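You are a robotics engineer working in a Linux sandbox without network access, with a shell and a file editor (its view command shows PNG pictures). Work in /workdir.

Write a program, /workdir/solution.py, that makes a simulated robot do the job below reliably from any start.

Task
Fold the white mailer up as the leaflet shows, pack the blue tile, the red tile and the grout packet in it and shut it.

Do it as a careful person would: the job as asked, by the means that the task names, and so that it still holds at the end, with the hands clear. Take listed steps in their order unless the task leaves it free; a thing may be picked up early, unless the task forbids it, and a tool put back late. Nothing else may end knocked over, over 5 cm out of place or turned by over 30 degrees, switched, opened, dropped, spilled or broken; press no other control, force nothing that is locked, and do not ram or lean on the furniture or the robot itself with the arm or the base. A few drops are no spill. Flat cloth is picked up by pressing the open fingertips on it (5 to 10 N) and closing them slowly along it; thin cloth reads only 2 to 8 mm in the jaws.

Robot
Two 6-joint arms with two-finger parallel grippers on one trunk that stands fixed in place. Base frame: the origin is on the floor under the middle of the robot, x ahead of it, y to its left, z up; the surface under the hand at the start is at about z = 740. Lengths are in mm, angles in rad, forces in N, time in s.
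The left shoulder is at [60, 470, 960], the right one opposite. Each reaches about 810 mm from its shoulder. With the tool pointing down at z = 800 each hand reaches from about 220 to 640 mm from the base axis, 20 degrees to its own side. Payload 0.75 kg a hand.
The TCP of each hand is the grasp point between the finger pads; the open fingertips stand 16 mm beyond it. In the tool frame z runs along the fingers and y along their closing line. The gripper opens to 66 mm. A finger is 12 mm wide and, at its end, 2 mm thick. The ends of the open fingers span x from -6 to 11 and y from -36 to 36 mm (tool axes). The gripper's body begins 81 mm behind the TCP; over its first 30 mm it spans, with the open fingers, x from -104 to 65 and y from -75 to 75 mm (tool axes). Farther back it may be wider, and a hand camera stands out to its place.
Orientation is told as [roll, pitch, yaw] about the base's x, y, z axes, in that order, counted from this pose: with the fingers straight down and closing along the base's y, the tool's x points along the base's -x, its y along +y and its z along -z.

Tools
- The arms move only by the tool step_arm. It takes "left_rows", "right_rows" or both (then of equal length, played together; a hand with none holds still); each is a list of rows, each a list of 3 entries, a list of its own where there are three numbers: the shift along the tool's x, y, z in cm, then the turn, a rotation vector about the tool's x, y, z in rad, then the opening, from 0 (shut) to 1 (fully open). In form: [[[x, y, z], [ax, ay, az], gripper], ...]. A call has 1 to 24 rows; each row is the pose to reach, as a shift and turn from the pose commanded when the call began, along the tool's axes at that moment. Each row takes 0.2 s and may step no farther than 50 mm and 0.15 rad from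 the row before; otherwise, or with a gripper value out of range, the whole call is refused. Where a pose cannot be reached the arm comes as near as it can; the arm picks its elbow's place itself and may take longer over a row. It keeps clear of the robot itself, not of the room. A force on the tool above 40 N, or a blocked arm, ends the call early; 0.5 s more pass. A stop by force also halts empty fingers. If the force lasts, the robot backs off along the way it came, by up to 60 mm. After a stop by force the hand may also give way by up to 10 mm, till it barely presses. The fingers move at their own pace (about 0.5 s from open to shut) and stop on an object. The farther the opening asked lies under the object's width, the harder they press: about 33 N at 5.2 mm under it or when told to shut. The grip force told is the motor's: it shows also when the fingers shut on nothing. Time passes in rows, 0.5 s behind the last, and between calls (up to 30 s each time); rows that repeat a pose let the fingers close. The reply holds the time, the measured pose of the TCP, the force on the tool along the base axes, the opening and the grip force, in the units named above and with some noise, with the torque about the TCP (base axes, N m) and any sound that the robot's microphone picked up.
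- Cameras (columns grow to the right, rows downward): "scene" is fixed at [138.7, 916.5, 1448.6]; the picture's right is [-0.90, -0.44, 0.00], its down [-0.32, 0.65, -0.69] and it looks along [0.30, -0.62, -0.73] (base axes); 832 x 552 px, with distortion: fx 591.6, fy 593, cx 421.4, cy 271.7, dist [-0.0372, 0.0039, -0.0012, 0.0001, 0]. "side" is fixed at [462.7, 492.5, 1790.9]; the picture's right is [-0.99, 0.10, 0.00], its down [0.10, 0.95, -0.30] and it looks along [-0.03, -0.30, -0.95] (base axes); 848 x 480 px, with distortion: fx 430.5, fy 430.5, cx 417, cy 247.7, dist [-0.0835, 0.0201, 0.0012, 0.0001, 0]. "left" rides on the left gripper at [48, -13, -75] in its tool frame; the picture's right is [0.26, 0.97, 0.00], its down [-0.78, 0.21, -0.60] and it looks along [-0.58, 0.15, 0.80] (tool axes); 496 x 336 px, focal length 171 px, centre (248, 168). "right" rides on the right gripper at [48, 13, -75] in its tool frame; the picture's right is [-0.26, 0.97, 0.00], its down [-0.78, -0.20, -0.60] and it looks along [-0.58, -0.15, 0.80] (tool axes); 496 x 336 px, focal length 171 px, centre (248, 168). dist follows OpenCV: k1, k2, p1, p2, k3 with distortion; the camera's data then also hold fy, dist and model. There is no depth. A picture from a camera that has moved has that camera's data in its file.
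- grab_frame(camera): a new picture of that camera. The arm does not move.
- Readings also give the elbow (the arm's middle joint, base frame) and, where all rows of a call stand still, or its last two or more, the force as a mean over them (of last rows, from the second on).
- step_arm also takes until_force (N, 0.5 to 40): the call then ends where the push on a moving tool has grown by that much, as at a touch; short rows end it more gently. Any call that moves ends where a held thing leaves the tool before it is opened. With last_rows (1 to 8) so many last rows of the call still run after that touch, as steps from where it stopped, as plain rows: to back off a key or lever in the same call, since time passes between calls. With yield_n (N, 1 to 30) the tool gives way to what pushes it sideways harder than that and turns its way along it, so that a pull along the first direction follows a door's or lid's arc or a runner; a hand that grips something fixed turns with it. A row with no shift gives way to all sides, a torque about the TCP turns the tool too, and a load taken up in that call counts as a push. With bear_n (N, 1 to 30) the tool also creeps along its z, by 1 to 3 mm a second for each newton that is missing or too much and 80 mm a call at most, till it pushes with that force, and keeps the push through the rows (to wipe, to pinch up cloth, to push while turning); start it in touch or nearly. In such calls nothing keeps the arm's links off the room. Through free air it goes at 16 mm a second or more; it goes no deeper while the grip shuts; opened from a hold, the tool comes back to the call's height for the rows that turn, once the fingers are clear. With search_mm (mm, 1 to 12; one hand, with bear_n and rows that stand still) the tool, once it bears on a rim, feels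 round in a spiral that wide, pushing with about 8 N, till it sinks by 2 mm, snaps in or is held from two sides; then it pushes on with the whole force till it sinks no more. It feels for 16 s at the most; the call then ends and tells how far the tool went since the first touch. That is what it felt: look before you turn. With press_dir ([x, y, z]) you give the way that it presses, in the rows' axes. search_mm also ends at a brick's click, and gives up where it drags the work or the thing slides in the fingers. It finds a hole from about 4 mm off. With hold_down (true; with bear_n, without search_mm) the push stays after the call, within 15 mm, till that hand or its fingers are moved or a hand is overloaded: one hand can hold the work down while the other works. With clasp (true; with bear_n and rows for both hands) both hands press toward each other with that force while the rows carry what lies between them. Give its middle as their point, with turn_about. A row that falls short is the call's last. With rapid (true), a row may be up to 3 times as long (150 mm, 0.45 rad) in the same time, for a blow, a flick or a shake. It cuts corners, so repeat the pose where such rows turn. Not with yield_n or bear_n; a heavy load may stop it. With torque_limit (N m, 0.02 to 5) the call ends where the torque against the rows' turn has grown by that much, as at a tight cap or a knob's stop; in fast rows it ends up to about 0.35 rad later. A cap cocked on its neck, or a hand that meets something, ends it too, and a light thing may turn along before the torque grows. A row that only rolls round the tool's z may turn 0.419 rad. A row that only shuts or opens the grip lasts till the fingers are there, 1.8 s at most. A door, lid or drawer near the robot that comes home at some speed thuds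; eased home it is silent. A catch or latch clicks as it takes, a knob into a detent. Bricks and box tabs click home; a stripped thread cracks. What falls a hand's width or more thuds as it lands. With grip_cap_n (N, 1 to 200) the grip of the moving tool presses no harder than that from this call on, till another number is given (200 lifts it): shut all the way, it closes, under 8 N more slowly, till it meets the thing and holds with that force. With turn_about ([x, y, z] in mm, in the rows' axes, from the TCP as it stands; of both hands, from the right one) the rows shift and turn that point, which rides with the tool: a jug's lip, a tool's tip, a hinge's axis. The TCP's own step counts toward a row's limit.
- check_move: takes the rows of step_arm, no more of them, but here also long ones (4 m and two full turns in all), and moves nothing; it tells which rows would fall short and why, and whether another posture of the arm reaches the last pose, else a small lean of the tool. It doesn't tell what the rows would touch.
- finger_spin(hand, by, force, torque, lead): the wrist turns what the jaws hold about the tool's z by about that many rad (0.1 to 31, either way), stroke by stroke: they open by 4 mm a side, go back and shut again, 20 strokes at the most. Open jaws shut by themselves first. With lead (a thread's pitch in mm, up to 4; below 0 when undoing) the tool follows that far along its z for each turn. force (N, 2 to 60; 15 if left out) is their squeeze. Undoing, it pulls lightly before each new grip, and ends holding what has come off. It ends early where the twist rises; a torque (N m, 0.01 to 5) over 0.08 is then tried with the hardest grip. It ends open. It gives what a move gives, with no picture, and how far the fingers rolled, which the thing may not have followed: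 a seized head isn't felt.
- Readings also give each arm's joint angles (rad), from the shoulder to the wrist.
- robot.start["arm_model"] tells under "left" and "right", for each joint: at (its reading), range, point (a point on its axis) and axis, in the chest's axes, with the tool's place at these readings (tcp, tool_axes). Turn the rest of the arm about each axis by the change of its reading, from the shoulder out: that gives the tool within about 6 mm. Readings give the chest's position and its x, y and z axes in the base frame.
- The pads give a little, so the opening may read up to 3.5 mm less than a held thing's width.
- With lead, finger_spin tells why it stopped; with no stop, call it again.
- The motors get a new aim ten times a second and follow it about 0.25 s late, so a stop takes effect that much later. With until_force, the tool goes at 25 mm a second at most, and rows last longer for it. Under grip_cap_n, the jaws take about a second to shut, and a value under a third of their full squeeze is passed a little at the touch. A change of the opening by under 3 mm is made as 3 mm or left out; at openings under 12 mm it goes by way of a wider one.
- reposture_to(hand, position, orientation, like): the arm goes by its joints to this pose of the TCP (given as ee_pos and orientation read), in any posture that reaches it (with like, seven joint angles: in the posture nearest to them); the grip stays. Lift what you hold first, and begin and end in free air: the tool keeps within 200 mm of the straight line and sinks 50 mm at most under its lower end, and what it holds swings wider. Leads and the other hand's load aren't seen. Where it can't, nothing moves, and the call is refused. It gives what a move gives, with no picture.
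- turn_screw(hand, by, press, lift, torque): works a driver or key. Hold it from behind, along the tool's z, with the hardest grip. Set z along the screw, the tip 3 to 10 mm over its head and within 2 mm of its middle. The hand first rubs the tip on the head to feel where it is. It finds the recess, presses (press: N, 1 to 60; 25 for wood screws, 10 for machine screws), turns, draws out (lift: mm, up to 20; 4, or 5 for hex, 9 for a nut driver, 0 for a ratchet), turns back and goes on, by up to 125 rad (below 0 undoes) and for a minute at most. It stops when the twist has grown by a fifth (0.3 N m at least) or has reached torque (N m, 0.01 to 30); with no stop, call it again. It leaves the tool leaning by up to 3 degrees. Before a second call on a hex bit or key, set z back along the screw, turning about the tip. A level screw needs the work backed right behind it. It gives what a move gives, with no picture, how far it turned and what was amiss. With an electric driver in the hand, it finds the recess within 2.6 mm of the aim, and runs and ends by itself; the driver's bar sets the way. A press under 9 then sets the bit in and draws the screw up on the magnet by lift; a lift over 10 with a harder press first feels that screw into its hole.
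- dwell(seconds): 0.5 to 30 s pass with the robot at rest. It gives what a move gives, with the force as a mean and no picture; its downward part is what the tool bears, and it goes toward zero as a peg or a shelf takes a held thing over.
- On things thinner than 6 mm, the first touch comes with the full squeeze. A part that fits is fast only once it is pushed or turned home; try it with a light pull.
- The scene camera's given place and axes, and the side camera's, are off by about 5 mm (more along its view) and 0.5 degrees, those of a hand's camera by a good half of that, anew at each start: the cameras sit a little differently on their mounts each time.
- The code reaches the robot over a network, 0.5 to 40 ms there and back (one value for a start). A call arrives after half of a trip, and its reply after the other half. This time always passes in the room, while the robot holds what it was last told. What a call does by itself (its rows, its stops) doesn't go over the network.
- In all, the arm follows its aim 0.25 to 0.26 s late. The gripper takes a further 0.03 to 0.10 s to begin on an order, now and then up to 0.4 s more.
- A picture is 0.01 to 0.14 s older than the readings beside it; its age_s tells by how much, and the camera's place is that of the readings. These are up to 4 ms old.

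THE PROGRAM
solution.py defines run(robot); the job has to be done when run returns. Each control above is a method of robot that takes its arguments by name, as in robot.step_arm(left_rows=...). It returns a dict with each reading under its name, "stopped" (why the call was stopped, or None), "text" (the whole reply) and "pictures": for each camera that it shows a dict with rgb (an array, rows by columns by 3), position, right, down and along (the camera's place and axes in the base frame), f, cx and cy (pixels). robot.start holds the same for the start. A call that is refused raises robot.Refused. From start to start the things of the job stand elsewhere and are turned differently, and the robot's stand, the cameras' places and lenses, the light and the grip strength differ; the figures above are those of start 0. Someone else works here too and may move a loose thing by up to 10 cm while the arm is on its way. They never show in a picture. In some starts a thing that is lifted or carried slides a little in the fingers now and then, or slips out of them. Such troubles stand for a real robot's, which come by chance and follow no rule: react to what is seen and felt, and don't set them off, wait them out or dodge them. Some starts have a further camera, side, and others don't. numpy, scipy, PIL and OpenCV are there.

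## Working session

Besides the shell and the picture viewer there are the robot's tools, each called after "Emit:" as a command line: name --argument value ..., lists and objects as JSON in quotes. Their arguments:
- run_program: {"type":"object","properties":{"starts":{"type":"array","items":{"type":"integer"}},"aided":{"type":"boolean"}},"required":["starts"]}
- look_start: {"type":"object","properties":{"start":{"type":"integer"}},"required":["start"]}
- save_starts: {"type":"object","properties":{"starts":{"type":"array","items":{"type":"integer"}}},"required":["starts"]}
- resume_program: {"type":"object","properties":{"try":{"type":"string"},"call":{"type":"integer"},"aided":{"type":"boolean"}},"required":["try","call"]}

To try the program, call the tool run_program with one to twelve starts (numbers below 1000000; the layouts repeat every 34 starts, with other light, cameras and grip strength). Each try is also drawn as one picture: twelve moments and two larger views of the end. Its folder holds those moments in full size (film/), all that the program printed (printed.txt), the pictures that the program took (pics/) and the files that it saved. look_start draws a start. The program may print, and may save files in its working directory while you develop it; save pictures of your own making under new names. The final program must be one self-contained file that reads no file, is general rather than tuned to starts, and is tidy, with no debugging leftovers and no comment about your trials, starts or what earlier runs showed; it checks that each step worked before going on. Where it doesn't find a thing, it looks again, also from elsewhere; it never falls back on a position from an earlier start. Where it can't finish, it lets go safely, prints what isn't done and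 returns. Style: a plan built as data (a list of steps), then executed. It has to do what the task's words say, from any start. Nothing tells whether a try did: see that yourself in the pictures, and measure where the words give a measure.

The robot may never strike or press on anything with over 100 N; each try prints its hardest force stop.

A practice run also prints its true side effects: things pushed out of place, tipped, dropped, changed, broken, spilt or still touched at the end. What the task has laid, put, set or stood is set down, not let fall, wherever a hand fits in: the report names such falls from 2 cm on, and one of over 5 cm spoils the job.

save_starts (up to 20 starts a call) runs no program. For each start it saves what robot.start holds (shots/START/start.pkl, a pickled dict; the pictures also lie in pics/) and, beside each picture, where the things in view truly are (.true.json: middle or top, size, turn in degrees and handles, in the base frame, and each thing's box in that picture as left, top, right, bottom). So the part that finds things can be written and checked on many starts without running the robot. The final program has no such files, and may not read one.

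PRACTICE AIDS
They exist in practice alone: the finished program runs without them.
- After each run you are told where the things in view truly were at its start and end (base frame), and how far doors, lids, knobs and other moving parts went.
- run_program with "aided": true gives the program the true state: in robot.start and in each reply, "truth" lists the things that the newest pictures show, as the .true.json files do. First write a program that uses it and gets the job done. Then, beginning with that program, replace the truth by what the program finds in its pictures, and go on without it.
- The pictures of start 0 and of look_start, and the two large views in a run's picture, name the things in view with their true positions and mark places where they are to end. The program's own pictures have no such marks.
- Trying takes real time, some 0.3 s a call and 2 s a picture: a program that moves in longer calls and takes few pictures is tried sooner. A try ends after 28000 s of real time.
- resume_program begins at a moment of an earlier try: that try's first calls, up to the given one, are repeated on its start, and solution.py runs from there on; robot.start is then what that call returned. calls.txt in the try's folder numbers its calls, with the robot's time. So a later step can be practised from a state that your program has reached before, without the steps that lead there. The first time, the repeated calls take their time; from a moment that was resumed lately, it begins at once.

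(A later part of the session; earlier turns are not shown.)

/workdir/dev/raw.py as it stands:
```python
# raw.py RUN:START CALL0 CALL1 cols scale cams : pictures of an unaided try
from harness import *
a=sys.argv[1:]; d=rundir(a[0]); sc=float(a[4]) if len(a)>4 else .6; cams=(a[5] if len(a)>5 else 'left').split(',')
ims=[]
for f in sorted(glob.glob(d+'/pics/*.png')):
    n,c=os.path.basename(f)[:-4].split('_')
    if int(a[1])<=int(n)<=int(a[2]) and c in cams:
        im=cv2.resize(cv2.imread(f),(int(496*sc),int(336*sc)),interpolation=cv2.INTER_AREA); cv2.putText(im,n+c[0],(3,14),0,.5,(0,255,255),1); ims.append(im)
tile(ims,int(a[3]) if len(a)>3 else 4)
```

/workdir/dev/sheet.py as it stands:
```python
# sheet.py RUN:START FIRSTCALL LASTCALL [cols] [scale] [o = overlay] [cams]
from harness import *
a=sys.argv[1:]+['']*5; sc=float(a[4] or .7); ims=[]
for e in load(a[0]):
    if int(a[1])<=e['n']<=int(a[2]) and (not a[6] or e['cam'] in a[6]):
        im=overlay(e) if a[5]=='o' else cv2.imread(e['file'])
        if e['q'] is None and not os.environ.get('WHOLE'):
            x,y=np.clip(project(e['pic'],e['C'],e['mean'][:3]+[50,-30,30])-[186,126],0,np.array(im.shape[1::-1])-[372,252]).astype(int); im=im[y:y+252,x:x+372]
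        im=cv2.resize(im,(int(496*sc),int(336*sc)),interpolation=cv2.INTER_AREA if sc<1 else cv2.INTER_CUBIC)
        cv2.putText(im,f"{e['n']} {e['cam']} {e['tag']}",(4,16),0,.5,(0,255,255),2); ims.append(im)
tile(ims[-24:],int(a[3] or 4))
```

```bash
cd /workdir; sed -n 520,800p dev/parts/a_core.py
```

```text
class View:
    """A picture, with the joint angles of the arm that took it and what the robot hides in it."""

    def __init__(self, name, picture, q):
        self.name, self.picture, self.q = name, picture, q
        self.camera = self.hidden = None
        self.grey = cv2.GaussianBlur(picture["rgb"][:, :, 1:].mean(2).astype(np.float32), (0, 0), 0.6)


class Belief:
    """A Gaussian estimate of the mailer's place and creases, and of the arms' and cameras' errors."""

    PARTS = {"left": slice(22, 46), "right": slice(46, 70), "scene": slice(70, 76), "side": slice(76, 82)}
    DRIFT = np.r_[2.5, 2.5, 0.4, np.multiply([0.2, 0.2, 0.8] + [0.1 if "rim" in name else 1 for name in CREASES], DEG)]

    def __init__(self, arms):
        self.arms = arms
        self.mean = np.zeros(82)
        self.mean[2] = TABLE
        fixed_camera = np.r_[[6] * 3, [0.6 * DEG] * 3]
        self.cov = np.diag(np.r_[[0.02] * 3, [1e-4] * 19, ARM_SPREAD, ARM_SPREAD, fixed_camera, fixed_camera] ** 2)
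        self.seen = self.matched = np.zeros(len(NAMES))

    def base(self, mean=None):
        x = self.mean if mean is None else mean
        return pose(turn([x[3], x[4], 0]) @ about_z(x[5]), x[:3])

    def angles(self, mean=None):
        return dict(zip(CREASES, (self.mean if mean is None else mean)[6:22] / DEG))

    def panels(self, mean=None):
        return unfold(self.base(mean), self.angles(mean))

    def errors(self, hand):
        return self.mean[self.PARTS[hand]]

    def reset(self, index, value, spread):
        if value is not None:
            self.mean[index] = value
        self.cov[index, :] = self.cov[:, index] = 0
        self.cov[index, index] = spread ** 2

    def expect(self, crease, angle=None, spread=5.0):
        self.reset(6 + CREASES.index(crease), None if angle is None else angle * DEG, spread * DEG)

    def expect_at(self, x, y, yaw, spread):
        for k, value, scale in ((0, x, 1), (1, y, 1), (5, yaw, DEG / 3)):
            self.reset(k, value, scale * spread)

    def camera(self, view, mean=None, wobble=np.zeros(6)):
        """A view's true camera pose, and the point that its errors turn about."""
        errors = (self.mean if mean is None else mean)[self.PARTS[view.name]]
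        if view.q is None:
            centre = view.picture["position"]
            return nudge(errors + wobble, centre) @ camera_pose(view.picture), centre
        arm = self.arms[view.name]
        tool = arm.true_pose(view.q, errors)
        return nudge(wobble, place(tool, TIP)) @ tool @ arm.mount, place(tool, TIP)

    def fit(self, views, reaches=REACHES, learn=False, guess=None):
        """Updates the estimate from the mailer's edges in some views; with learn, the errors too."""
        free = np.r_[np.arange(82 if learn else 22), 82 + np.arange(6 * len(views))]
        prior = np.r_[self.mean, np.zeros(6 * len(views))]
        cov = np.diag(np.r_[np.zeros(82), np.tile([0.4] * 3 + [0.15 * DEG] * 3, len(views))] ** 2)
        cov[:82, :82] = self.cov
        information = np.linalg.inv(cov[np.ix_(free, free)])
        x = prior.copy()
        if guess is not None:
            x[:len(guess)] = guess
        for reach in reaches:
            panels = self.panels(x)
            pivots = np.array([place(panels[name], [*PANELS[name][1], 0]) for name in CREASES])
            axes = np.array([panels[name][:3, :2] @ PANELS[name][2] for name in CREASES])
            found = []
            for k, view in enumerate(views):
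                own = slice(82 + 6 * k, 88 + 6 * k)
                camera, centre = self.camera(view, x, x[own])
                index, points, pixels, normals, kinds, density = visible_marks(view, camera, panels)
                if not len(index):
                    continue
                offsets, weights = edge_candidates(view.grey, pixels, normals, kinds, reach)
                slope = np.stack([dot(project(view.picture, camera, points + 0.1 * e) - pixels, normals) * 10
                                  for e in np.eye(3)], 1)
                jacobian = np.zeros((len(index), len(x)))
                jacobian[:, :6] = np.c_[slope, np.cross(points - x[:3], slope)]
                jacobian[:, 6:22] = (np.cross(points, slope) @ axes.T - slope @ np.cross(axes, pivots).T) \
                    * CARRIED_BY[MARK_PANEL[index]]
                jacobian[:, own] = -np.c_[slope, np.cross(points - centre, slope)]
                jacobian[:, self.PARTS[view.name]] = jacobian[:, own] @ (
                    np.eye(6) if view.q is None else self.arms[view.name].error_jacobian(view.q))
                found.append((jacobian[:, free], offsets, weights * density[:, None], MARK_PANEL[index]))
            if not found:
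                self.seen = self.matched = np.zeros(len(NAMES))
                return 0.0
            jacobian, offsets, weights, owners = map(np.concatenate, zip(*found))
            step, normal, good = robust_step(jacobian, offsets, weights, information,
                                             information @ (prior - x)[free], reach)
            x[free] += step
        count = 82 if learn else 22
        self.mean = x[:82]
        self.cov[:count, :] = self.cov[:, :count] = 0
        self.cov[:count, :count] = np.linalg.inv(normal)[:count, :count]
        self.seen = np.bincount(owners, minlength=len(NAMES))
        self.matched = np.bincount(owners[good], minlength=len(NAMES))
        return good.mean()

    def support(self, views, mean, reach):
        """How well the views' edges bear out an estimate."""
        panels, total = self.panels(mean), 0.0
        for view in views:
            index, _, pixels, normals, kinds, density = visible_marks(view, self.camera(view, mean)[0], panels)
            if len(index):
                offsets, weights = edge_candidates(view.grey, pixels, normals, kinds, 1.5 * reach)
                hits = (weights * np.exp(-0.5 * (offsets / reach) ** 2)).max(1)
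                total += (hits - np.where(kinds == FALLING, 0.4, 0.15)) @ density
        return total

    def doubter(self, views):
        """A function that doubts estimates if they are far from this one, or leave white on the table unexplained."""
        flat = panel_at(place(inverse(self.base()), grid_at(0))[..., :2]) >= 0
        around = cv2.dilate(flat.astype(np.uint8), np.ones((21, 21))) > flat
        flat &= (np.indices(flat.shape) % 3 == 0).all(0)
        spots, shown = grid_at(0)[flat], [(view.camera[:3, 3], paleness(view, around)[flat]) for view in views]

        def explained(mean):
            frames = np.array(list(map(self.panels(mean).get, NAMES)))
            return sum(0.8 * pale.clip(-0.3) @ np.isfinite(cast(frames, eye, spots)).any(0) for eye, pale in shown)

        def doubts(trials):
            white = np.array(list(map(explained, trials)))
            return np.maximum(white.max() - white - 3, 0) + np.minimum(np.abs(trials - self.mean).max(1) / 0.075, 4)

        return doubts

    def search(self, views, indices, shifts, reach, doubts=lambda trials: 0):
        """The estimate with some entries shifted in that one of many ways that the views bear out best."""
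        trials = np.tile(self.mean, (len(shifts), 1))
        trials[:, indices] += shifts
        return trials[np.argmax(np.array([self.support(views, mean, reach) for mean in trials]) - doubts(trials))]

    def observe(self, views, creases):
        """Brings the estimate up to date, trying some creases at all angles; tells whether it fits the views."""
        self.cov[np.diag_indices(22)] += self.DRIFT ** 2
        self.fit(views, WIDE_REACHES if self.cov[0, 0] > 50 else REACHES)
        doubts = self.doubter(views) if creases else None
        for crease in creases:
            k = [6 + CREASES.index(name) for name in sorted({crease, crease.replace("inner", "rim")})]
            angles = np.arange(-60 if crease == "lid" else 0, 150 if "ear" in crease else 112, 3 / len(k)) * DEG
            found = self.search(views, k, np.r_[np.zeros((1, len(k))), angles[:, None] - self.mean[k]], 2, doubts)
            for index in k:
                self.reset(index, found[index], 3 * DEG / len(k))
        if creases:
            self.fit(views, (5, 3.5, 2.5))
        return self.matched.sum() > 0.55 * max(self.seen.sum(), 20)

    def relocate(self, views, radius):
        """Looks for the mailer all round the place where it was."""
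        for size, count, reach in ((20, radius // 20, 6), (7, 2, 3)):
            cells = np.mgrid[(slice(-count, count + 1),) * 3].reshape(3, -1).T
            shifts = cells[np.linalg.norm(cells, axis=1) < count + 0.5] * size * [1, 1, DEG / 3.5]
            self.expect_at(*self.search(views, [0, 1, 5], shifts, reach)[[0, 1, 5]], 40)


# ------------------------------------------------------ things on the table

SIZES = {"blue tile": (100, 50, 16), "red tile": (100, 50, 16), "grout packet": (70, 45, 18), "board": (140, 260, 9)}
BERTHS = {"blue tile": (-31, 3, CARD), "red tile": (31, 3, CARD), "grout packet": (0, 3, CARD + 16)}
COLOURED = {"blue tile": 0.8, "red tile": 0.8, "grout packet": 0.35}
GOODS = list(BERTHS)
CELL = 4.0
GRID = np.mgrid[100:960:CELL, -440:760:CELL].transpose(1, 2, 0)


def block(name, count=2):
    """A lattice of points through a thing, in its own frame, whose origin is the middle of its underside."""
    return (np.mgrid[:count, :count, :2].reshape(3, -1).T / [count - 1, count - 1, 1] - [0.5, 0.5, 0]) * SIZES[name]


def grid_at(height):
    return np.dstack([GRID, np.full(GRID.shape[:2], TABLE + height)])


def overhead(view, height):
    """A view's picture laid out on the grid at a height over the table, and which cells it shows."""
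    points = grid_at(height)
    pixels = project(view.picture, view.camera, points)
    shown = (in_frame(view.picture, pixels) & (lookup(view.hidden.astype(np.uint8), pixels) == 0)
             & (unit(points - view.camera[:3, 3]) @ view.camera[:3, 2] > 0.5) & (GRID[..., 0] > STAND_FRONT + 25))
    return lookup(view.picture["rgb"], pixels).astype(np.float32), shown


def paleness(view, mostly_table=True):
    """For each cell of the grid, 1 where a view shows white, -1 where it shows the table, 0 where it shows nothing."""
    rgb, shown = overhead(view, CARD)
    level = np.log(rgb[..., 2] + 10)
    table = level[shown & mostly_table]
    return shown * (np.clip(4 * (level - np.percentile(table, 35)) - 1.6, -1, 1) if len(table) > 50 else 0.0)


def match_blank(pale):
    """The x, y and yaw at which the flat blank best fits a map of paleness."""
    cells, best = np.mgrid[-85:86, -85:86].transpose(1, 2, 0) * CELL, (-np.inf,)
    for yaw in np.arange(-180, 180, 3) * DEG:
        shape = (panel_at(cells @ about_z(yaw)[:2, :2]) >= 0).astype(np.float32)
        ring = cv2.dilate(shape, np.ones((9, 9))) - shape
        match = cv2.filter2D(pale.astype(np.float32), -1, shape / shape.sum() - ring / ring.sum(),
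                             borderType=cv2.BORDER_CONSTANT) * (GRID[..., 0] < 600)
        best = max(best, (match.max(), *GRID.reshape(-1, 2)[match.argmax()], yaw))
    return best[1:]


def tint(rgb, name):
    """Above zero where a picture has the colour of a thing, or white."""
    level = np.log(cv2.GaussianBlur(rgb.astype(np.float32), (0, 0), 0.8) + 10)
    red, blue = level[..., 0] - level[..., 1], level[..., 2] - level[..., 1]
    return np.minimum(*{"blue tile": (blue - red - 0.22, -red), "red tile": (red + blue / 2 - 0.33, 0.05 - blue),
                        "grout packet": (blue - 0.1, red - 0.02),
                        "white": (0.22 - abs(red) - abs(blue), level[..., 1] - 4.6)}[name])


def spot_thing(name, views, near):
    """The x and y at which some views show most of a thing's colour, the nearer to a place the better."""
    votes = sum(shown * (tint(rgb, name) > 0) for rgb, shown in (overhead(view, 20) for view in views))
    votes = cv2.GaussianBlur(votes.astype(np.float32), (0, 0), 4) * (GRID[..., 0] < 760) * (GRID[..., 1] > -400)
    votes *= (votes > 0.4 * COLOURED[name]) / (1 + np.sum((GRID - near) ** 2, -1) / 300 ** 2)
    return GRID.reshape(-1, 2)[votes.argmax()] if votes.any() else None


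def fit_thing(name, views, frame):
    """The frame near a given one in which a thing's outline best covers its colours, and what share of it shows."""
    scores = []
    for view in views:
        own, white = (np.clip(tint(view.picture["rgb"], colour) / 0.08 + 0.5, 0, 1) for colour in (name, "white"))
        scores.append(~view.hidden * (np.maximum(2 * own, 0.7 * white) - 1))

    def patches(frame):
        for view, score in zip(views, scores):
            pixels = project(view.picture, view.camera, place(frame, block(name)))
            x, y, width, height = cv2.boundingRect(np.clip(pixels, 0, np.subtract(score.shape[::-1], 2)).astype(int))
            outline = cv2.convexHull(((pixels - [x, y]) * 16).round().astype(np.int32))
            mask = cv2.fillConvexPoly(np.zeros((height + 1, width + 1), np.uint8), outline, 255, cv2.LINE_AA, 4)
            yield mask * score[y:y + height + 1, x:x + width + 1], cv2.contourArea(outline) / 256

    def cover(frame):
        return sum(patch.sum() for patch, _ in patches(frame))

    def climb(frame):
        for size in np.repeat([8, 4, 2, 1, 0.5], 4):
            frame = max((frame @ pose(about_z(spin / 40), [x, y, 0])
                         for x, y, spin in size * np.r_[np.zeros((1, 3)), np.eye(3), -np.eye(3)]), key=cover)
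        return frame

    frame = max((climb(frame @ pose(about_z(yaw * DEG))) for yaw in (0, -60, 60)), key=cover)
    return frame, max((patch > 0).sum() / max(area, 1) for patch, area in patches(frame)) / COLOURED[name]


# ------------------------------------------------------------------- robot


class Failure(Exception):
    """A step could not be done."""


class NoRoom(Failure):
    """A hand cannot get to where it is wanted."""


class FellShort(Failure):
    """An arm did not get to a pose on its way."""


class Slip(Failure):
    """What a hand held has left its fingers."""


class Rig:
    """The robot, moved by where its fingertips truly are."""

    def __init__(self, robot):
        self.robot = robot
        self.arms = {name: Arm(name, robot.start) for name in ("left", "right")}
```

```bash
cd /workdir; sed -n 800,1053p dev/parts/a_core.py
```

```text
        self.arms = {name: Arm(name, robot.start) for name in ("left", "right")}
        self.fixed = [name for name in ("scene", "side") if name in robot.start["pictures"]]
        self.belief = Belief(self.arms)
        self.clicks = 0
        for hand in self.arms:
            self.anchor(hand)

    def order(self, control, **arguments):
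        try:
            reply = control(**arguments)
        except self.robot.Refused as refusal:
            raise Failure(str(refusal)) from refusal
        for arm in self.arms.values():
            arm.read(reply)
        self.clicks += reply["text"].count("click")
        return reply

    def tool(self, hand):
        return self.arms[hand].true_pose(self.arms[hand].q, self.belief.errors(hand))

    def aimed(self, hand):
        return self.arms[hand].true_pose(self.arms[hand].aim, self.belief.errors(hand))

    def anchor(self, hand, command=None):
        """Commands an absolute pose (else one just above the present), so that the command is known exactly."""
        arm = self.arms[hand]
        if command is None:
            command = pose(None, [0, 0, 6]) @ arm.forward(arm.q)
            arm.aim = arm.solve(command, arm.q)
        arm.command = command
        self.order(self.robot.reposture_to, hand=hand, position=command[:3, 3].tolist(), like=arm.reading,
                   orientation=Rotation.from_matrix(command[:3, :3] @ DOWN).as_euler("xyz").tolist())

    def solids(self, hand):
        """Convex solids that hold the hand and its arm."""
        arm, tool = self.arms[hand], self.tool(hand)
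        parts = []
        for side in (1, -1):
            cuts = finger_cuts(arm.width, side)
            parts += [place(tool, np.r_[a, b]) for a, b in zip(cuts, cuts[1:])]
        body = [place(tool, CUBE * half + centre) for centre, half in BODY]
        joints = arm.links(arm.q)[1]
        joints[0, 2] = STAND_TOP
        return parts, body + [np.r_[CUBE * 38 + a, CUBE * 38 + b] for a, b in zip(joints[:3], joints[1:4])]

    def cloud(self, hand):
        """Points spread over a hand and its arm."""
        fingers, body = self.solids(hand)
        shares = np.linspace(0, 1, 5)[:, None, None, None]
        return np.unique(np.concatenate(fingers + [(shares * c + (1 - shares) * c[:, None]).reshape(-1, 3)
                                                   for c in body]).round(), axis=0)

    def gap(self, hand, q, opening, points):
        """The least distance of an arm from some points, from the table and from the robot's stand."""
        if not in_range(q):
            return -np.inf
        arm = self.arms[hand]
        tool = arm.true_pose(q, self.belief.errors(hand))
        centres, halves = hand_boxes(opening)
        corners = centres[:, None] + CUBE * halves[:, None]
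        corners = place(tool, np.concatenate([corners, corners * [1, -1, 1]], 1))
        elbow, wrist = arm.links(q)[1][2:4]
        hull = np.r_[corners.reshape(-1, 3), np.linspace(elbow, wrist, 9) - [30, 0, 30]]
        gaps = [corners[-len(BODY):, :, 2].min() + 8 - TABLE, corners[..., 2].min() + 20 - TABLE,
                np.maximum(hull[:, 0] - STAND_FRONT, hull[:, 2] - STAND_TOP - 10).min(),
                np.maximum(np.hypot(*(hull - arm.shoulder).T[:2]) - FOOT, hull[:, 2] - arm.shoulder[2] - 10).min()]
        share = np.clip((points - elbow) @ (wrist - elbow) / FOREARM ** 2, 0, 1)[:, None]
        gaps.append(np.linalg.norm(points - elbow - share * (wrist - elbow), axis=1).min(initial=np.inf) - 40)
        if arm.load is not None:
            frame, size = arm.load
            gaps.append(box_distance(place(inverse(tool @ frame), points), [0, 0, size[2] / 2], np.divide(size, 2)))
        local = place(inverse(tool), points)
        local[:, 1] = np.abs(local[:, 1])
        local = local[(np.abs(local - [-25, 0, -100]) < [150, 140, 175]).all(1)]
        return min(*gaps, box_distance(local, centres, halves))

    def view(self, name, load=True):
        """A new picture, in which the robot and (unless told otherwise) what it carries are marked as hiding."""
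        picture = self.robot.grab_frame(camera=name)["pictures"][name]
        view = View(name, picture, self.arms[name].q.copy() if name in self.arms else None)
        view.camera = self.belief.camera(view)[0]
        solids = [CUBE * [25, 100, 30] + [STAND_FRONT - 35, y, STAND_TOP - 40] for y in range(-300, 701, 200)]
        for hand, arm in self.arms.items():
            fingers, body = self.solids(hand)
            solids += fingers if hand == name else fingers + body
            if load and arm.load is not None:
                solids.append(place(self.tool(hand) @ arm.load[0], (CUBE + [0, 0, 1]) / 2 * arm.load[1]))
        view.hidden = hull_mask(picture, view.camera, solids, 5)
        return view

    def line(self, hand, targets, speed=30.0, point=TIP):
        """Rows of joint angles and opening that lead straight through (pose, opening) targets."""
        arm, errors = self.arms[hand], self.belief.errors(hand)
        rows, start, q, opening = [], self.aimed(hand), arm.aim, arm.opening
        for target, wanted in targets:
            opening = opening if wanted is None else wanted
            count = max(np.linalg.norm(place(target, point) - place(start, point)) / speed,
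                        angle_between(start, target) / min(0.13, speed / 60), 0.5)
            for share in np.linspace(0, 1, int(np.ceil(count)) + 1)[1:]:
                for q in arm.follow(blend(start, target, share, point), errors, q):
                    rows.append((q, opening))
            start = target
        return rows

    def play(self, plans, push=None, carrying=False, **options):
        """Runs rows of joint angles, commanding past them by what the joints will fall short."""
        for hand, rows in plans.items():
            if not all(in_range(q) for q, _ in rows):
                raise NoRoom(f"the {hand} arm cannot reach that far")
        length = max(map(len, plans.values()))
        commands = {hand: [] for hand in plans}
        last = {hand: self.arms[hand].solve(self.arms[hand].command, self.arms[hand].aim) for hand in plans}
        for k in range(length):
            goals, pieces = {}, 1
            for hand, rows in plans.items():
                arm = self.arms[hand]
                q, arm.opening = rows[min(k, len(rows) - 1)]
                q = np.clip(q, LOWER + 0.02, UPPER - 0.02)
                arm.heading = np.clip(arm.heading + (q - arm.aim) / 0.001, -1, 1)
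                arm.trim *= np.exp(-np.abs(q - arm.aim) / 0.1)
                arm.aim = q
                goals[hand] = q + arm.shortfall(q, arm.heading) + arm.trim
                if push and hand in push:
                    goals[hand] = goals[hand] + 1e-3 * np.asarray(push[hand]) @ arm.jacobian(q)[:3] / STIFFNESS
                step = inverse(arm.forward(last[hand])) @ arm.forward(goals[hand])
                pieces = max(pieces, np.linalg.norm(step[:3, 3]) / 45, np.linalg.norm(turn_of(step[:3, :3])) / 0.14,
                             np.abs(goals[hand] - last[hand]).max() / 0.2)
            for hand, goal in goals.items():
                arm = self.arms[hand]
                commands[hand] += [(arm.forward(q), arm.opening)
                                   for q in np.linspace(last[hand], goal, int(np.ceil(pieces)) + 1)[1:]]
            last = goals
        while any(commands.values()):
            self.send(commands, carrying, options)
        for arm in map(self.arms.get, plans):
            arm.aim = arm.solve(arm.forward(arm.aim), arm.q)

    def send(self, commands, carrying, options):
        """Makes one call of the commands that are left, and strikes off those that were done."""
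        rows, done = {}, 24
        for hand, queue in commands.items():
            arm = self.arms[hand]
            steps = [(inverse(arm.command) @ command, opening) for command, opening in queue[:done]]
            rows[hand + "_rows"] = [[(step[:3, 3] / 10).tolist(), turn_of(step[:3, :3]).tolist(),
                                     float(np.clip(opening / OPEN, 0, 1))] for step, opening in steps]
        reply = self.order(self.robot.step_arm, **rows, **options)
        reason = reply["stopped"] or ("out of reach" if "out of reach" in reply["text"] else "")
        slipped = re.search(r"row (\d+).*left the tool", reason)
        done = int(slipped[1]) if slipped else done
        for hand, queue in commands.items():
            self.arms[hand].command = queue[:done][-1][0]
            del queue[:done - bool(slipped)]
        if reason:
            harmless = slipped and not carrying and all(self.arms[hand].load is None for hand in commands)
            for hand in sorted(self.arms, key=commands.__contains__):
                self.anchor(hand, self.arms[hand].command if harmless or hand not in commands else None)
            if not harmless:
                raise (Slip if slipped else Failure if reply["stopped"] else FellShort)(reason)

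    def move(self, hand, targets, opening=None, speed=30.0, point=TIP, rest=0, push=None, **options):
        if isinstance(targets, np.ndarray):
            targets = [targets]
        rows = self.line(hand, [t if isinstance(t, tuple) else (t, opening) for t in targets], speed, point)
        self.play({hand: rows + rows[-1:] * rest}, None if push is None else {hand: push}, **options)

    def posture(self, hand, path):
        """Joint angles at some poses and how easily the arm gets through them, with the wrist turned the better way."""
        arm, errors = self.arms[hand], self.belief.errors(hand)
        spare = min(UPPER_ARM + FOREARM - np.linalg.norm(place(tool, [0, 0, -HAND]) - arm.shoulder - errors[:3])
                    for tool in path)
        first = arm.solve(path[0], arm.aim)
        ways = wrapped(np.array([first, first * [1, 1, 1, 1, -1, 1] + [0, 0, 0, np.pi, 0, np.pi]]))
        best = None, -np.inf
        for q in sorted(ways, key=lambda q: abs(q[3]) > 2.1) if spare > 2 else ():
            rows, stops, off = [wrapped(arm.joints_for(path[0], errors, q))], [0], 0.0
            for a, b in zip(path, path[1:]):
                count = int(max(angle_between(a, b) / 0.1, np.linalg.norm(a[:3, 3] - b[:3, 3]) / 15)) + 1
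                for share in np.linspace(0, 1, count + 1)[1:]:
                    tool = blend(a, b, share, TIP)
                    rows += arm.follow(tool, errors, rows[-1])
                    if abs(rows[-1][4]) < 2 * STRAIGHT:
                        off = max(off, angle_between(tool, arm.true_pose(rows[-1], errors)))
                stops.append(len(rows) - 1)
            rows = np.array(rows)
            margins = np.minimum(rows - LOWER, UPPER - rows).min(0)
            if margins.min() > 0.06 and abs(rows[0, 4]) > STRAIGHT:
                ease = min(spare, max(24 - 3 * off / DEG - 4 * np.ptp(rows[:, 3]), 0.5 - off))
                twist = min(margins[3::2])
                best = max(best, (rows[stops], min(ease, 40 * twist)), key=lambda pair: pair[1])
                if twist > 0.5:
                    return rows[stops], ease
        return best

    def routes(self, hand, target, goal):
        """Ways to a pose as rows of joint angles, from the most direct to the highest."""
        arm, errors = self.arms[hand], self.belief.errors(hand)

        def rise(frame, q, height, back, aside):
            rows, drift = [q], -back * frame[:2, 2] + [0, -aside * SIDES[hand]]
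            for lift in np.arange(20, height - place(frame, TIP)[2] + 20, 20):
                higher = pose(None, [*(min(lift, 100) * drift), lift]) @ frame
                wrist = place(higher, [0, 0, -HAND]) - arm.shoulder
                spare = np.sqrt(max((UPPER_ARM + FOREARM - 15) ** 2 - wrist[2] ** 2, 0)) - np.hypot(*wrist[:2])
                higher[:2, 3] += unit(wrist[:2]) * min(spare, 0)
                rows += arm.follow(higher, errors, rows[-1])
            return rows

        for height, drift in product(TABLE + np.array([0, 80, 130, 180, 230, 290, 350]), ((0, 0), (1.5, 0), (0, 1))):
            up, down = rise(self.aimed(hand), arm.aim, height, *drift), rise(target, goal, height, *drift)[::-1]
            count = int(np.abs((down[0] - up[-1]) * [1.6, 1.6, 1.3, 1, 1, 1]).max() / 0.1) + 1
            yield up[1:] + list(np.linspace(up[-1], down[0], count + 1)[1:]) + down[1:]

    def travel(self, hand, target, opening=None, points=np.zeros((0, 3)), rest=0, then=()):
        """Takes a hand to a pose, clear of some points and of the other arm, and ready for further poses."""
        arm = self.arms[hand]
        opening = arm.opening if opening is None else opening
        points = np.r_[points, self.cloud(OTHER[hand])]
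        posture = self.posture(hand, [target, *then])[0]
        if posture is None:
            raise NoRoom(f"the {hand} arm cannot reach that far")
        ends = [(q, self.gap(hand, q, opening, points)) for q in (arm.aim, posture[0])]
        if ends[1][1] < 0:
            raise NoRoom(f"the {hand} hand has no room there")
        for width, leeway, rows in ((*margins, rows) for margins in ((18, 2), (10, 4), (3, 6))
                                    for rows in self.routes(hand, target, posture[0])):
            if all(self.gap(hand, q, opening, points) >= min([width] + [gap - leeway + 20 * np.abs(q - end).max()
                                                                        for end, gap in ends]) for q in rows):
                return self.play({hand: [(q, opening) for q in rows + rows[-1:] * rest]})
        raise NoRoom(f"the {hand} hand finds no clear way")

    def grip(self, hand, opening, **options):
        self.play({hand: [(self.arms[hand].aim, opening)]}, **options)

    def miss(self, hand, point=TIP):
        return place(self.aimed(hand), point) - place(self.tool(hand), point)

    def settle(self, hand, tolerance=0.8, tries=3):
        """Trims the command, in free air, until the fingertips are where they were aimed."""
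        arm = self.arms[hand]
        for _ in range(tries):
            if np.linalg.norm(self.miss(hand)) < tolerance:
                return
            error = arm.aim - arm.q
            arm.heading = np.where(np.abs(error) > 0.0015, np.sign(error), arm.heading)
            arm.trim += 0.8 * error
            self.grip(hand, arm.opening)


def hand_pose(base, position, pointing, closing, point=TIP):
    """The tool's pose from where a point of it lies, where it points and its y axis, all in a frame."""
    z = unit(pointing)
    y = unit(closing - z * np.dot(closing, z))
    rotation = np.c_[np.cross(y, z), y, z]
    return base @ pose(rotation, position - rotation @ point)
```

```bash
cd /workdir/dev; python3 raw.py 80:3091 37 48 3 1.0 right
```

```text
Traceback (most recent call last):
  File "/workdir/dev/raw.py", line 9, in <module>
    tile(ims,int(a[3]) if len(a)>3 else 4)
    ~~~~^^^^^^^^^^^^^^^^^^^^^^^^^^^^^^^^^^
  File "/workdir/dev/harness.py", line 146, in tile
    ims=ims+[ims[0]*0]*(-len(ims)%cols); cv2.imwrite(f'/workdir/view/{name}.png',np.vstack([np.hstack(ims[i:i+cols]) for i in range(0,len(ims),cols)]))
             ~~~^^^
IndexError: list index out of range
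```

```bash
cd /workdir/dev; python3 sheet.py 80:3091 37 48 3 1.0 o right; cat harness.py
```

```text
"""practice wrapper: logging, marks for resuming; the program itself (full.py) never sees the truth"""
import os; os.environ.setdefault('OMP_NUM_THREADS','1')
import pickle,glob,copy,traceback,time,sys,json
import full
from full import *
np.set_printoptions(precision=1,suppress=True,linewidth=200,legacy='1.25')
LONG={'front wall':'front','back wall':'back','lid':'lid','tuck flap':'tuck'}
for s in SIDES: LONG.update({f'{s} outer wall':f'{s} outer',f'{s} wall top':f'{s} rim',f'{s} inner wall':f'{s} inner',f'{s} lid wing':f'{s} wing',f'{s} front ear':f'{s} front ear',f'{s} back ear':f'{s} back ear'})
def short(n): return ''.join(w[0] for w in n.split()) if ' ' in n else n[:1].upper()
def fmt(a,lo=1.5): return ' '.join(f'{short(k)}={a[k]:.0f}' for k in CREASES if k in a and abs(a[k])>lo)
class Proxy:
    def __init__(s,robot):
        s.rb=robot; s.start=robot.start; s.Refused=robot.Refused; s.n=0; s.th={}; s.when={}; s.told={}; s.f=open('log.txt','w'); s.log=[]; s.marks={}; s.r=robot.start; s.moved=0; s.take(s.r); s.t0=time.time()
    def take(s,r):
        for t in r.get('truth') or []: s.th[t['name']]=t; s.when[t['name']]=s.n
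    def p(s,*a): print(*a,file=s.f,flush=True)
    def __getattr__(s,name):
        if name.startswith('_'): raise AttributeError(name)
        def call(**k):
            r=getattr(s.rb,name)(**k); s.n+=1; s.take(r)
            if name!='grab_frame': s.r=r; s.moved=s.n
            for l in r['text'].split('\n'):
                if l and not l.startswith(('left_','right_','chest','time_s','taken','left joints','right joints','stops so')): s.p('  >',s.n,l[:150])
            return r
        return call
    def angles(s): return {LONG[n[13:]]:t['now'] for n,t in s.th.items() if n[13:] in LONG and s.when.get(n,-1)>=s.moved}
H=None
def say(*a): H.p(H.n,*a)
def truth():
    """what has truly changed since it was last told"""
    m=H.th.get('white mailer')
    if m is None: return ''
    now={**{short(k):v for k,v in H.angles().items()},'x':m['centre'][0],'y':m['centre'][1],'yaw':m['yaw'],'tilt':m['tilt']}
    new={k:v for k,v in now.items() if abs(v-H.told.get(k,0))>1.6}; H.told.update(new)
    return '| '+' '.join(f'{k}={v:.0f}' for k,v in new.items())
def wrong(job):
    A=H.angles(); a=job.belief.angles(); m=H.th.get('white mailer'); out=[]
    for k,v in A.items():
        if 'rim' in k: continue
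        e=a[k]
        if 'inner' in k: r=k.replace('inner','rim'); e+=a[r]; v+=A.get(r,v)
        if abs(e-v)>4: out.append(f'{short(k)}~{e:.0f}/{v:.0f}')
    if m and np.linalg.norm(d:=job.belief.mean[:2]-m['centre'][:2]-H.__dict__.get('off',0))>4: out.append('d~%.0f,%.0f'%tuple(d)); H.off=H.__dict__.get('off',0)+d
    return ' '.join(out)
def note(job,tag,hand='left',cam=None,point=TIP,thing=None):
    rig=job.rig
    if tag in CFG.get('faults',[]) and CFG['faults'][0]==tag: CFG['faults'].pop(0); raise Failure('injected at '+tag)
    if thing:
        name,f=thing; t=H.th.get(name); yaw=np.arctan2(f[1,0],f[0,0])/DEG
        return say(tag,name[:4],'%.0f %.0f %.0f %.0f'%(*f[:3,3],yaw),'| err %.0f %.0f %.0f yaw %.0f tilt %.0f'%(*(f[:3,3]-[*t['centre'][:2],t['foot_top_z'][0]]),(yaw-t['yaw']+90)%180-90,t['tilt']) if t else '')
    if tag.startswith(('blank','calib','route','!')): return say(tag,truth())
    if cam and CFG.get('pics',1): rig.view(cam); H.log[-1]['tag']=tag[:12]
    B=rig.belief.base()
    say(tag,hand[0].upper(),place(inverse(B),place(rig.tool(hand),point)).round().astype(int),'miss',rig.miss(hand,point)@B[:3,:3],'g',rig.arms[hand].width,'F',(np.array(H.r[hand+'_wrist_force'])@B[:3,:3]).round().astype(int),truth())
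def chosen(best):
    if best[0]<3 or CFG.get('choices'): say('chose %.0f'%best[0],best[1])
def weighed(job,hand,option,ease,rows,opening,poses,clouds):
    rig=job.rig
    if not os.environ.get('W'): return
    if rows is None:
        q=np.array([0,0,1.5,0,1.5,0]); Q=np.array([q:=rig.arms[hand].joints_for(t,job.belief.errors(hand),q) for t in poses]); return print(option,'no posture',Q[:,2].min().round(2),Q[:,3],Q[:,4],Q[:,5])
    g=np.array([rig.gap(hand,q,opening,c) for q,c in zip(rows,clouds)]); k=g.argmin(); P=clouds[k]
    if g.min()>float(os.environ['W']):
        p=P[np.argmin([rig.gap(hand,rows[k],opening,p[None]) for p in P])]; T=rig.arms[hand].true_pose(rows[k],job.belief.errors(hand))
        print(option,round(ease),g.round().astype(int),'free' if rig.gap(hand,rows[k],opening,P[:0])<=g.min() else (*place(inverse(job.belief.base()),p).astype(int).tolist(),place(inverse(T),p).astype(int).tolist()),'q5',rows[:,4])
full.note,full.chosen,full.weighed=note,chosen,weighed
CFG={}
_view,_observe,_call=Rig.view,Belief.observe,full.call
def view(rig,name,**k):
    v=_view(rig,name,**k)
    H.log.append(dict(n=H.n,tag=sys._getframe(1).f_code.co_name,cam=name,pic={a:b for a,b in v.picture.items() if a!='rgb'},q=v.q,hidden=np.packbits(v.hidden),C=v.camera,mean=rig.belief.mean.copy(),cov=np.diag(rig.belief.cov).copy(),angles=H.angles(),th={k:t for k,t in H.th.items() if k[13:] not in LONG})); return v
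def observe(b,views,creases):
    ok=_observe(b,views,creases); a=b.angles()
    for e in H.log[-len(views):]: e['after']=b.mean.copy()
    say('look' if ok else 'LOST',''.join(v.name[:1+(v.name=='side')][-1] for v in views),'%d/%d'%(b.matched.sum(),b.seen.sum()),' '.join(f'{short(k)}:{a[k]:.0f}' for k in dict.fromkeys(creases)),wrong(H.job),truth()); return ok
class Stop(Exception): pass
def call(job,f,*a):
    r=_call(job,f,*a); fr=sys._getframe(1).f_locals
    if 'step' in fr and f is not fr['step'].test[0]:
        i=[s.purpose for s in FULL_PLAN].index(fr['step'].purpose); j=FULL_PLAN[i].moves.index((f,*a)); name=' '.join([f.__name__,*map(str,a)])
        rb=job.rig.robot; job.rig.robot=None; H.marks[H.n]=(name,(i,j),H.r['time_s'],pickle.dumps(job),dict(H.th)); job.rig.robot=rb
        say('MARK',name,'t=%.0f real %.0f'%(H.r['time_s'],time.time()-H.t0))
        if name.startswith(CFG.get('stop','?')): raise Stop()
        if CFG.get('faults') and CFG['faults'][0].lstrip('+')==name and not CFG['faults'].pop(0).startswith('+'): raise Failure('injected after '+name)
    return r
def printed(*a):
    print(*a); e=sys.exc_info()[1]
    say('PRINT',*a,'@'+' < '.join(f'{f.name}:{f.lineno}' for f in traceback.extract_tb(e.__traceback__)[:2:-1]) if e else '',truth())
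    H.fails=H.__dict__.get('fails',0)+1
    if H.fails>CFG.get('fails',99): raise Stop()
Rig.view,Belief.observe,full.call,full.print=view,observe,call,printed
FULL_PLAN=list(PLAN)
def resumed(robot):
    best=None
    for f in sorted(glob.glob('/workdir/runs/*_'+os.getcwd().rsplit('_',1)[1]+'/marks2.pkl')):
        for n,(name,ij,t,blob,th) in pickle.load(open(f,'rb')).items():
            if abs(t-robot.start['time_s'])<12:
                job=pickle.loads(blob)
                d=sum(np.linalg.norm(a.forward(a.q)[:3,3]-robot.start[h+'_ee_pos']) for h,a in job.rig.arms.items())+abs(t-robot.start['time_s'])*.3
                if best is None or d<=best[0]: best=(d,name,ij,n,job,th,f)
    d,name,ij,H.n,job,th,f=best; H.th={**th,**H.th}; job.rig.robot=H; say('resumed',f[14:-11],name,round(d,1))
    for a in job.rig.arms.values(): a.read(robot.start)
    job.__dict__.setdefault("last_seen",dict.fromkeys(GOODS,np.array([450,0])))
    for k in('tippy','cramped'): job.__dict__.setdefault(k,False)
    return job,ij
def session(robot,main=None,**cfg):
    global H
    H=Proxy(robot); CFG.update(cfg)
    try:
        if robot.start['time_s']>.5:
            job,(i,j)=resumed(robot); rest=FULL_PLAN[i].moves[j+1:]; asked=[]
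            def test(job): asked.append(1); return len(asked)>1 and _call(job,*FULL_PLAN[i].test)
            first=[Step(FULL_PLAN[i].purpose,(test,),rest)]+FULL_PLAN[i+1:]; through=full.work_through
            def once(job):
                full.PLAN=first; full.work_through=through
                try: s=through(job); return FULL_PLAN[i] if s is first[0] else s
                finally: full.PLAN=FULL_PLAN
            full.work_through=once
        else: job=Job(H)
        H.job=job
        if main: main(job)
        else:
            def made(robot): full.Job=Job; return job
            full.Job=made; full.run(H)
        say('END',fmt(job.belief.angles()),truth())
    except Stop: say('STOP')
    except Exception as e: H.p('  File "',' < '.join(f'{f.name}:{f.lineno}' for f in traceback.extract_tb(e.__traceback__)[:0:-1]),repr(e))
    finally: pickle.dump(H.log,open('log.pkl','wb')); pickle.dump(H.marks,open('marks2.pkl','wb'))
# ---- offline helpers
def rundir(run):
    r,_,s=str(run).partition(':'); return sorted(glob.glob(f'/workdir/runs/{"*" if r in "-" else "%03d"%int(r)}_start{s or "*"}'))[-1]
def load(run):
    d=rundir(run); L=pickle.load(open(d+'/log.pkl','rb')); F=sorted(glob.glob(d+'/pics/*.png'),key=lambda f:int(os.path.basename(f).split('_')[0]))[-len(L):]
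    for e,f in zip(L,F): assert e['cam'] in f; e['file']=f
    return L
def marks(run): return pickle.load(open(rundir(run)+'/marks2.pkl','rb'))
def job_at(run,n): M=marks(run); return pickle.loads(M[max([k for k in M if k<=n] or [min(M)])][3])
def viewof(e):
    p=dict(e['pic'],rgb=cv2.imread(e['file'])[:,:,::-1].copy()); s=p['rgb'].shape[:2]; v=View(e['cam'],p,e['q']); v.hidden=np.unpackbits(e['hidden'])[:s[0]*s[1]].reshape(s)>0; v.camera=e['C']; return v
def overlay(e,mean=None,sc=1.):
    v=viewof(e); im=cv2.resize(v.picture['rgb'][:,:,::-1],None,fx=sc,fy=sc,interpolation=cv2.INTER_CUBIC)
    i,X,px,n,kind,w=visible_marks(v,e['C'],Belief(None).panels(e.get('after',e['mean']) if mean is None else mean))
    for q,k in zip(px,kind): cv2.circle(im,tuple(int(a) for a in ((q+.5)*sc-.5)*16),16,[(0,0,255),(0,200,0),(0,255,255)][k],-1,cv2.LINE_AA,4)
    return im
def tile(ims,cols,name='sheet'):
    ims=ims+[ims[0]*0]*(-len(ims)%cols); cv2.imwrite(f'/workdir/view/{name}.png',np.vstack([np.hstack(ims[i:i+cols]) for i in range(0,len(ims),cols)]))
def start(n):
    s=pickle.load(open(f'/workdir/shots/{n}/start.pkl','rb')); th={}
    for f in glob.glob(f'/workdir/shots/{n}/pics/*.true.json'):
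        for t in json.load(open(f))['things']: th[t['name']]=t
    return s,th
```

View /workdir/view/sheet.png

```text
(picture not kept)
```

```bash
cd /workdir; cat dev/parts/d_walls.py
```

```text
# ---------------------------------------------------------- ears and walls

EAR_LENGTH = 57.2
UPRIGHT = {"front": 90, "back": 90}
EAR_SPOTS = np.array([88, 78, 100, 72])
RIGHT_EARS = ["right front ear", "right back ear"]
# A hold across both right ears: the hand's tilt, and how much deeper the front ear lies under its finger.
EarHold = namedtuple("EarHold", "tilt skew")


def sprung_back(angle):
    """Where a crease comes to rest after it has been bent so far."""
    return 0.55 * (angle - 8)


def slope_of(job, name):
    return np.arccos(np.clip(job.local(name)[2, 2], -1, 1)) / DEG


def pinned(job):
    return job.ways.get("right") == "pin"


def pin_blank(job):
    """Pins the blank's right end to the table with the right hand."""
    rig, corner = job.rig, [7.8, 0, 16]

    def tool(way, height):
        tilt, u, bearing = way
        return job.at([u, 0, height], slant(tilt, compass(180 + bearing)), compass(270 + bearing), corner)

    if pinned(job):
        return
    ways = [(tilt, u, bearing) for tilt, u in ((50, 205), (42, 215), (33, 222)) for bearing in (0, -12)]
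    way = job.approach("right", ways, lambda way: [(tool(way, 40), {}), (tool(way, 0), {})], OPEN, NAMES, enough=8)
    rig.move("right", tool(way, 1), speed=8)
    for push in (8, 18):
        rig.move("right", tool(way, 1), push=-push * W)
    note(job, "pinned", "right", point=corner)
    if place(rig.tool("right"), corner)[2] > TABLE + 5:
        raise Failure("the right hand does not get down to the blank")
    job.ways["right"] = "pin"


def tip_flap(job, name, radius, spots, most):
    """Stands one fingertip on a flat flap's crease, nips its edge with the other and tips it up."""
    rig, hinge = job.rig, PANELS[name][1][0]
    s, span = np.sign(hinge), min(radius, 61)
    last, least = (most, 5) if radius > span else (0.6 * most, 10)

    def tool(way, angle, height=0.0, roll=0.0):
        v, spin = way
        lift = turn(-s * angle * DEG * V)
        return job.at([hinge - s, v, height] + lift @ [s * radius, 0, 0], slant(angle + level + roll, s * U),
                      spin * s * U, pad(span, spin))

    def feel(roll, finger):
        rig.move("left", tool(way, 0, -1.5 + max(roll, 0), roll), push=-4 * W, rest=1)
        return place(rig.tool("left"), pad(OPEN, finger * way[1]))[2]

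    held = pinned(job)
    inward = -3 * s * job.belief.base()[:3, 0] if held else -4 * W
    for push in (5, 7, 6, 7, 8, 6):
        if slope_of(job, name) > least:
            return
        level = -1.3
        way = job.approach("left", product(job.in_turn(name, spots), (1, -1)), lambda way: [
            (tool(way, *key), {}) for key in ((0, 45), (0, 0), (most, 0))], OPEN, job.lying(), enough=8)
        rig.move("left", [tool(way, 0, 10, -2), tool(way, 0, 0, -2)], speed=6)
        table, card = feel(-2, 1), feel(2, -1)
        level = -np.clip(card - table - 0.1, 0.3, 2.7) / OPEN / DEG
        rig.move("left", tool(way, 0, -1.2), push=-4 * W)
        for force in (-4 * W, inward - push * W):
            rig.move("left", tool(way, 0, -1.2), span - 3, push=force)
        note(job, f"felt {table:.2f} {card:.2f} nipped %.2f %.2f" % tuple(place(rig.tool("left"), pad(rig.arms["left"].width, finger * way[1]))[2] for finger in (1, -1)))
        with suppress(Failure):
            rig.move("left", [tool(way, a, -1.2) for a in np.r_[steps(0, most, 5), steps(most, last, 5)[1:]]],
                     span - 9, push=inward - push * W, grip_cap_n=8 if held else 5, carrying=True)
        note(job, "tipped", cam="left")
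        rig.move("left", raised(rig.aimed("left"), 45), OPEN, 15, rest=1, grip_cap_n=200)
        job.expect({name: sprung_back(most)})
        job.belief.expect_at(*where_mailer(job), 2 if held else 12)
        job.look("left", *rig.fixed[:0 if held else 1], measure=[name])
    if slope_of(job, name) <= least:
        raise Failure(f"the {name} did not come up")


def swing_flap(job, name, length, options, most, gap, overlap):
    """Puts one finger behind a flap's raised edge and swings it over; gives the hand's pose for any angle."""
    hinge, axis = (np.r_[v, 0] for v in PANELS[name][1:3])
    out, first = unit(hinge), job.angle(name)

    def tool(way, angle, clear=0.0, height=0.0):
        tilt, leans, spot, spin = way
        lie = turn(max(angle, 84 - tilt) * DEG * axis) @ out
        bite = np.interp(angle, [60, 90], [min(length * np.sin(first * DEG) - 2.3, 12), 12])
        edge = place(job.local(name, {name: angle}), hinge + length * out + spot * abs(axis) - CARD / 2 * W)
        return job.at(edge + (clear - np.interp(angle, [25, 70], [overlap, 0])) * out + height * W - bite * lie,
                      turn(np.interp(angle, [30, 60], leans) * DEG * abs(out)) @ slant(tilt, -out),
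                      spin * out, pad(gap, spin))

    way = job.approach("left", options, lambda way: [
        (tool(way, first, 9, 40), {})] + [(tool(way, angle), {name: angle}) for angle in steps(first, most, 30)],
        gap, job.lying(name), enough=8)
    first = job.angle(name)
    job.rig.move("left", [tool(way, first, 9)] + [tool(way, a) for a in steps(first, max(first, 48), 6)], speed=8)
    job.rig.move("left", [tool(way, a) for a in steps(max(first, 48), most, 8)])
    note(job, "most")
    return partial(tool, way)


def fold_ear(job, side, end):
    """Bends an ear far over, so that it stays standing."""
    ear, spots, rest = f"{side} {end} ear", ENDS[end] * EAR_SPOTS, sprung_back(142)
    for overlap in (3.5, 5.5, 7):
        tip_flap(job, ear, EAR_LENGTH, spots, 42)
        options = product((12, 6), ((0, 0), (-12, 0), (-20, 0)), spots, (1, -1))
        tool = swing_flap(job, ear, EAR_LENGTH, options, 146, 40, overlap)
        job.rig.move("left", [tool(a) for a in steps(146, rest - 5, 8)] + [tool(rest - 5, 8), tool(rest - 5, 8, 35)],
                     speed=15, rest=1)
        job.expect({ear: rest})
        job.look("left", measure=[ear])
        if bent(job, ear, 64):
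            return
    raise Failure(f"the {ear} does not stand")


def bent(job, crease, least):
    return job.angle(crease) >= least


def raise_wall(job, end, most):
    """Raises the front or back wall by its left ear; one that is raised only part way is let back down."""
    rig, e, ear = job.rig, ENDS[end], f"left {end} ear"

    def tool(way, wall, flap, out=0):
        bias, spin, _ = way
        frame = job.local(ear, {end: wall, ear: flap})
        return job.at(place(frame, [-127, e * 108, 0]), frame[:3, :3] @ compass(-e * (most - 32 + bias)),
                      spin * frame[:3, 2], TIP + out * W)

    def keys(way):
        first, free = job.angle(end), job.angle(ear)
        if most < 85:
            return np.array([(first, free), (most, free + way[2]), (sprung_back(most), free)])
        return np.array([(first, free), (np.clip(first + 15, 60, 80), 90), (most, 95 + way[2])])

    def path(way):
        first, middle, last = keys(way)
        return [(tool(way, *first, 40), {})] + [(tool(way, *key), {end: key[0], ear: key[1]}) for key in np.r_[
            np.linspace(first, middle, 4), np.linspace(middle, last, 3)[1:]]]

    options = product((0, -7, 7, -14, 14, -22, -30), (1, -1), (0, -6, 6, 12))
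    way = job.approach("left", options, path, 24, [ear], enough=15)
    rig.move("left", tool(way, *keys(way)[0]), speed=10)
    rig.grip("left", 0)
    job.tippy |= end == "back"
    rig.move("left", [tool(way, *key) for key in between(keys(way), 5)])
    note(job, "most", cam="right")
    job.expect(dict(zip((end, ear), keys(way)[-1])))


def crease_wall(job, end, most):
    raise_wall(job, end, most)
    job.rig.grip("left", 24)
    job.back_off("left", 40)
    job.look("left", "right", measure=[end])


def on_ears(job, way, canted=0.0, height=0.0, inward=0.0):
    """The pose and opening in which a hand's fingers lie across the right ears' top edges."""
    tilt, skew = way
    front, back = (place(job.local(f"right {end} ear", UPRIGHT), [117, e * 125.9, 0]) for end, e in ENDS.items())
    depths, s = np.array([14 + skew, 14]), np.sign(tilt)
    touches = np.c_[7.8 + 0.2 * depths, [0, 0], 16 - depths]
    span = np.sqrt(np.sum((back - front) ** 2 - (touches[1] - touches[0]) ** 2))
    opening = span - (1.2 + 0.27 * depths).sum()
    touches[:, 1] = (opening / 2 + 1.2 + 0.27 * depths) * [s, -s]
    inside = hand_pose(np.eye(4), touches[0], touches[1] - touches[0], W, np.zeros(3))
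    cant = turn(canted * DEG * U)
    across = job.at(front + [-inward, 0, height], cant @ (back - front), cant @ slant(tilt, -U), np.zeros(3))
    return across @ inverse(inside), min(opening, OPEN)


def stand_front_wall(job):
    """The left hand swings the front wall up and holds it until a right finger bears on its ear."""
    rig, options = job.rig, product((12, 5, -2), ((0, 0), (0, 20), (-15, 0)), (-35, -55), (1, -1))
    upright = inverse(job.belief.base()) @ swing_flap(job, "front", HEIGHT, options, 94, OPEN, 3)(94)
    spin = -np.sign(upright[1, 1])
    for opening in (14, 0):
        rig.move("left", job.at(place(upright, pad(OPEN, spin)), slant(6, -V), -spin * V, pad(opening, spin)),
                 opening, 8, rest=1)
    job.back_off("right", 10, 15)
    job.expect({"front": 92, "left front ear": 88, "left outer": job.angle("left outer") - 6})
    job.look("left", "right", measure=["front"])
    if not bent(job, "front", 80):
        raise Failure("the front wall did not come up")
    tow(job)
    way = job.roomiest("right", product((62, 55, 58, 68), (18, 12, 24)), lambda way: [
        (on_ears(job, way, 22, 30)[0], {}), (on_ears(job, way, 22)[0], UPRIGHT),
        (on_ears(job, way, 0, 0, 12)[0], UPRIGHT)], 62, RIGHT_EARS)
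    job.go("right", *on_ears(job, way, 22, 30), 2, [on_ears(job, way)[0]])
    job.look("right")
    rig.move("right", [on_ears(job, way, 22)], speed=6)
    rig.move("right", [on_ears(job, way, 22)], push=-8 * W)
    note(job, "pressed", "right", "right")
    rig.grip("left", 24)
    job.back_off("left", 40)
    job.look("left", "right", measure=["front"])
    if not bent(job, "front", 80):
        raise Failure("the front wall does not stay up")
    job.ways["right"] = EarHold(*way)


def stand_back_wall(job):
    """The left hand raises the back wall, and the right hand's other finger comes down on its ear."""
    rig, way = job.rig, job.ways["right"]
    raise_wall(job, "back", 91)
    rig.move("right", [on_ears(job, way, a) for a in steps(22, 0, 3)], push=-8 * W)
    rig.move("right", [on_ears(job, way)], push=-16 * W)
    rig.move("right", [on_ears(job, way, inward=12)], speed=4, push=-16 * W)
    note(job, "in", "right", "right")
    rig.grip("left", 20)
    job.back_off("left", 40)
    job.expect({"left back ear": 88, "right front ear": 97, "right back ear": 105, "left outer": None} | UPRIGHT)
    job.look(measure=[*ENDS, "left outer"])


def walls_held(job):
    return (isinstance(job.ways.get("right"), EarHold) and all(bent(job, end, 82) for end in ENDS)
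            and bent(job, "left outer", 30))


def walls_up(job):
    return "left" in job.locked or walls_held(job)


def lay_lid_back(job):
    """Bends the lid away, so that it leaves room over the box."""
    first, most = job.angle("lid"), -85

    def tool(way, angle, clear=0):
        closing, tilt = way
        return job.at(place(job.local("lid", {"lid": angle}), [-30, 225, 2 + clear]),
                      slant(np.interp(angle, [-60, 0], [15, tilt]), V), compass(closing))

    way = job.approach("left", product((180, 0, 90, 270), (42, 55)), lambda way: [(tool(way, first, 15), {})] + [
        (tool(way, a), {"lid": a}) for a in steps(first, most, 30)], 0, ["lid"])
    job.rig.move("left", [tool(way, a) for a in np.r_[steps(first, most, 6), steps(most, 0.4 * most, 5)]])
    job.back_off("left", 40)
    job.expect({"lid": most / 2})
    job.look("left", *job.rig.fixed, measure=["lid"])


def lid_back(job):
    return "left" in job.locked or job.angle("lid") < -25
```

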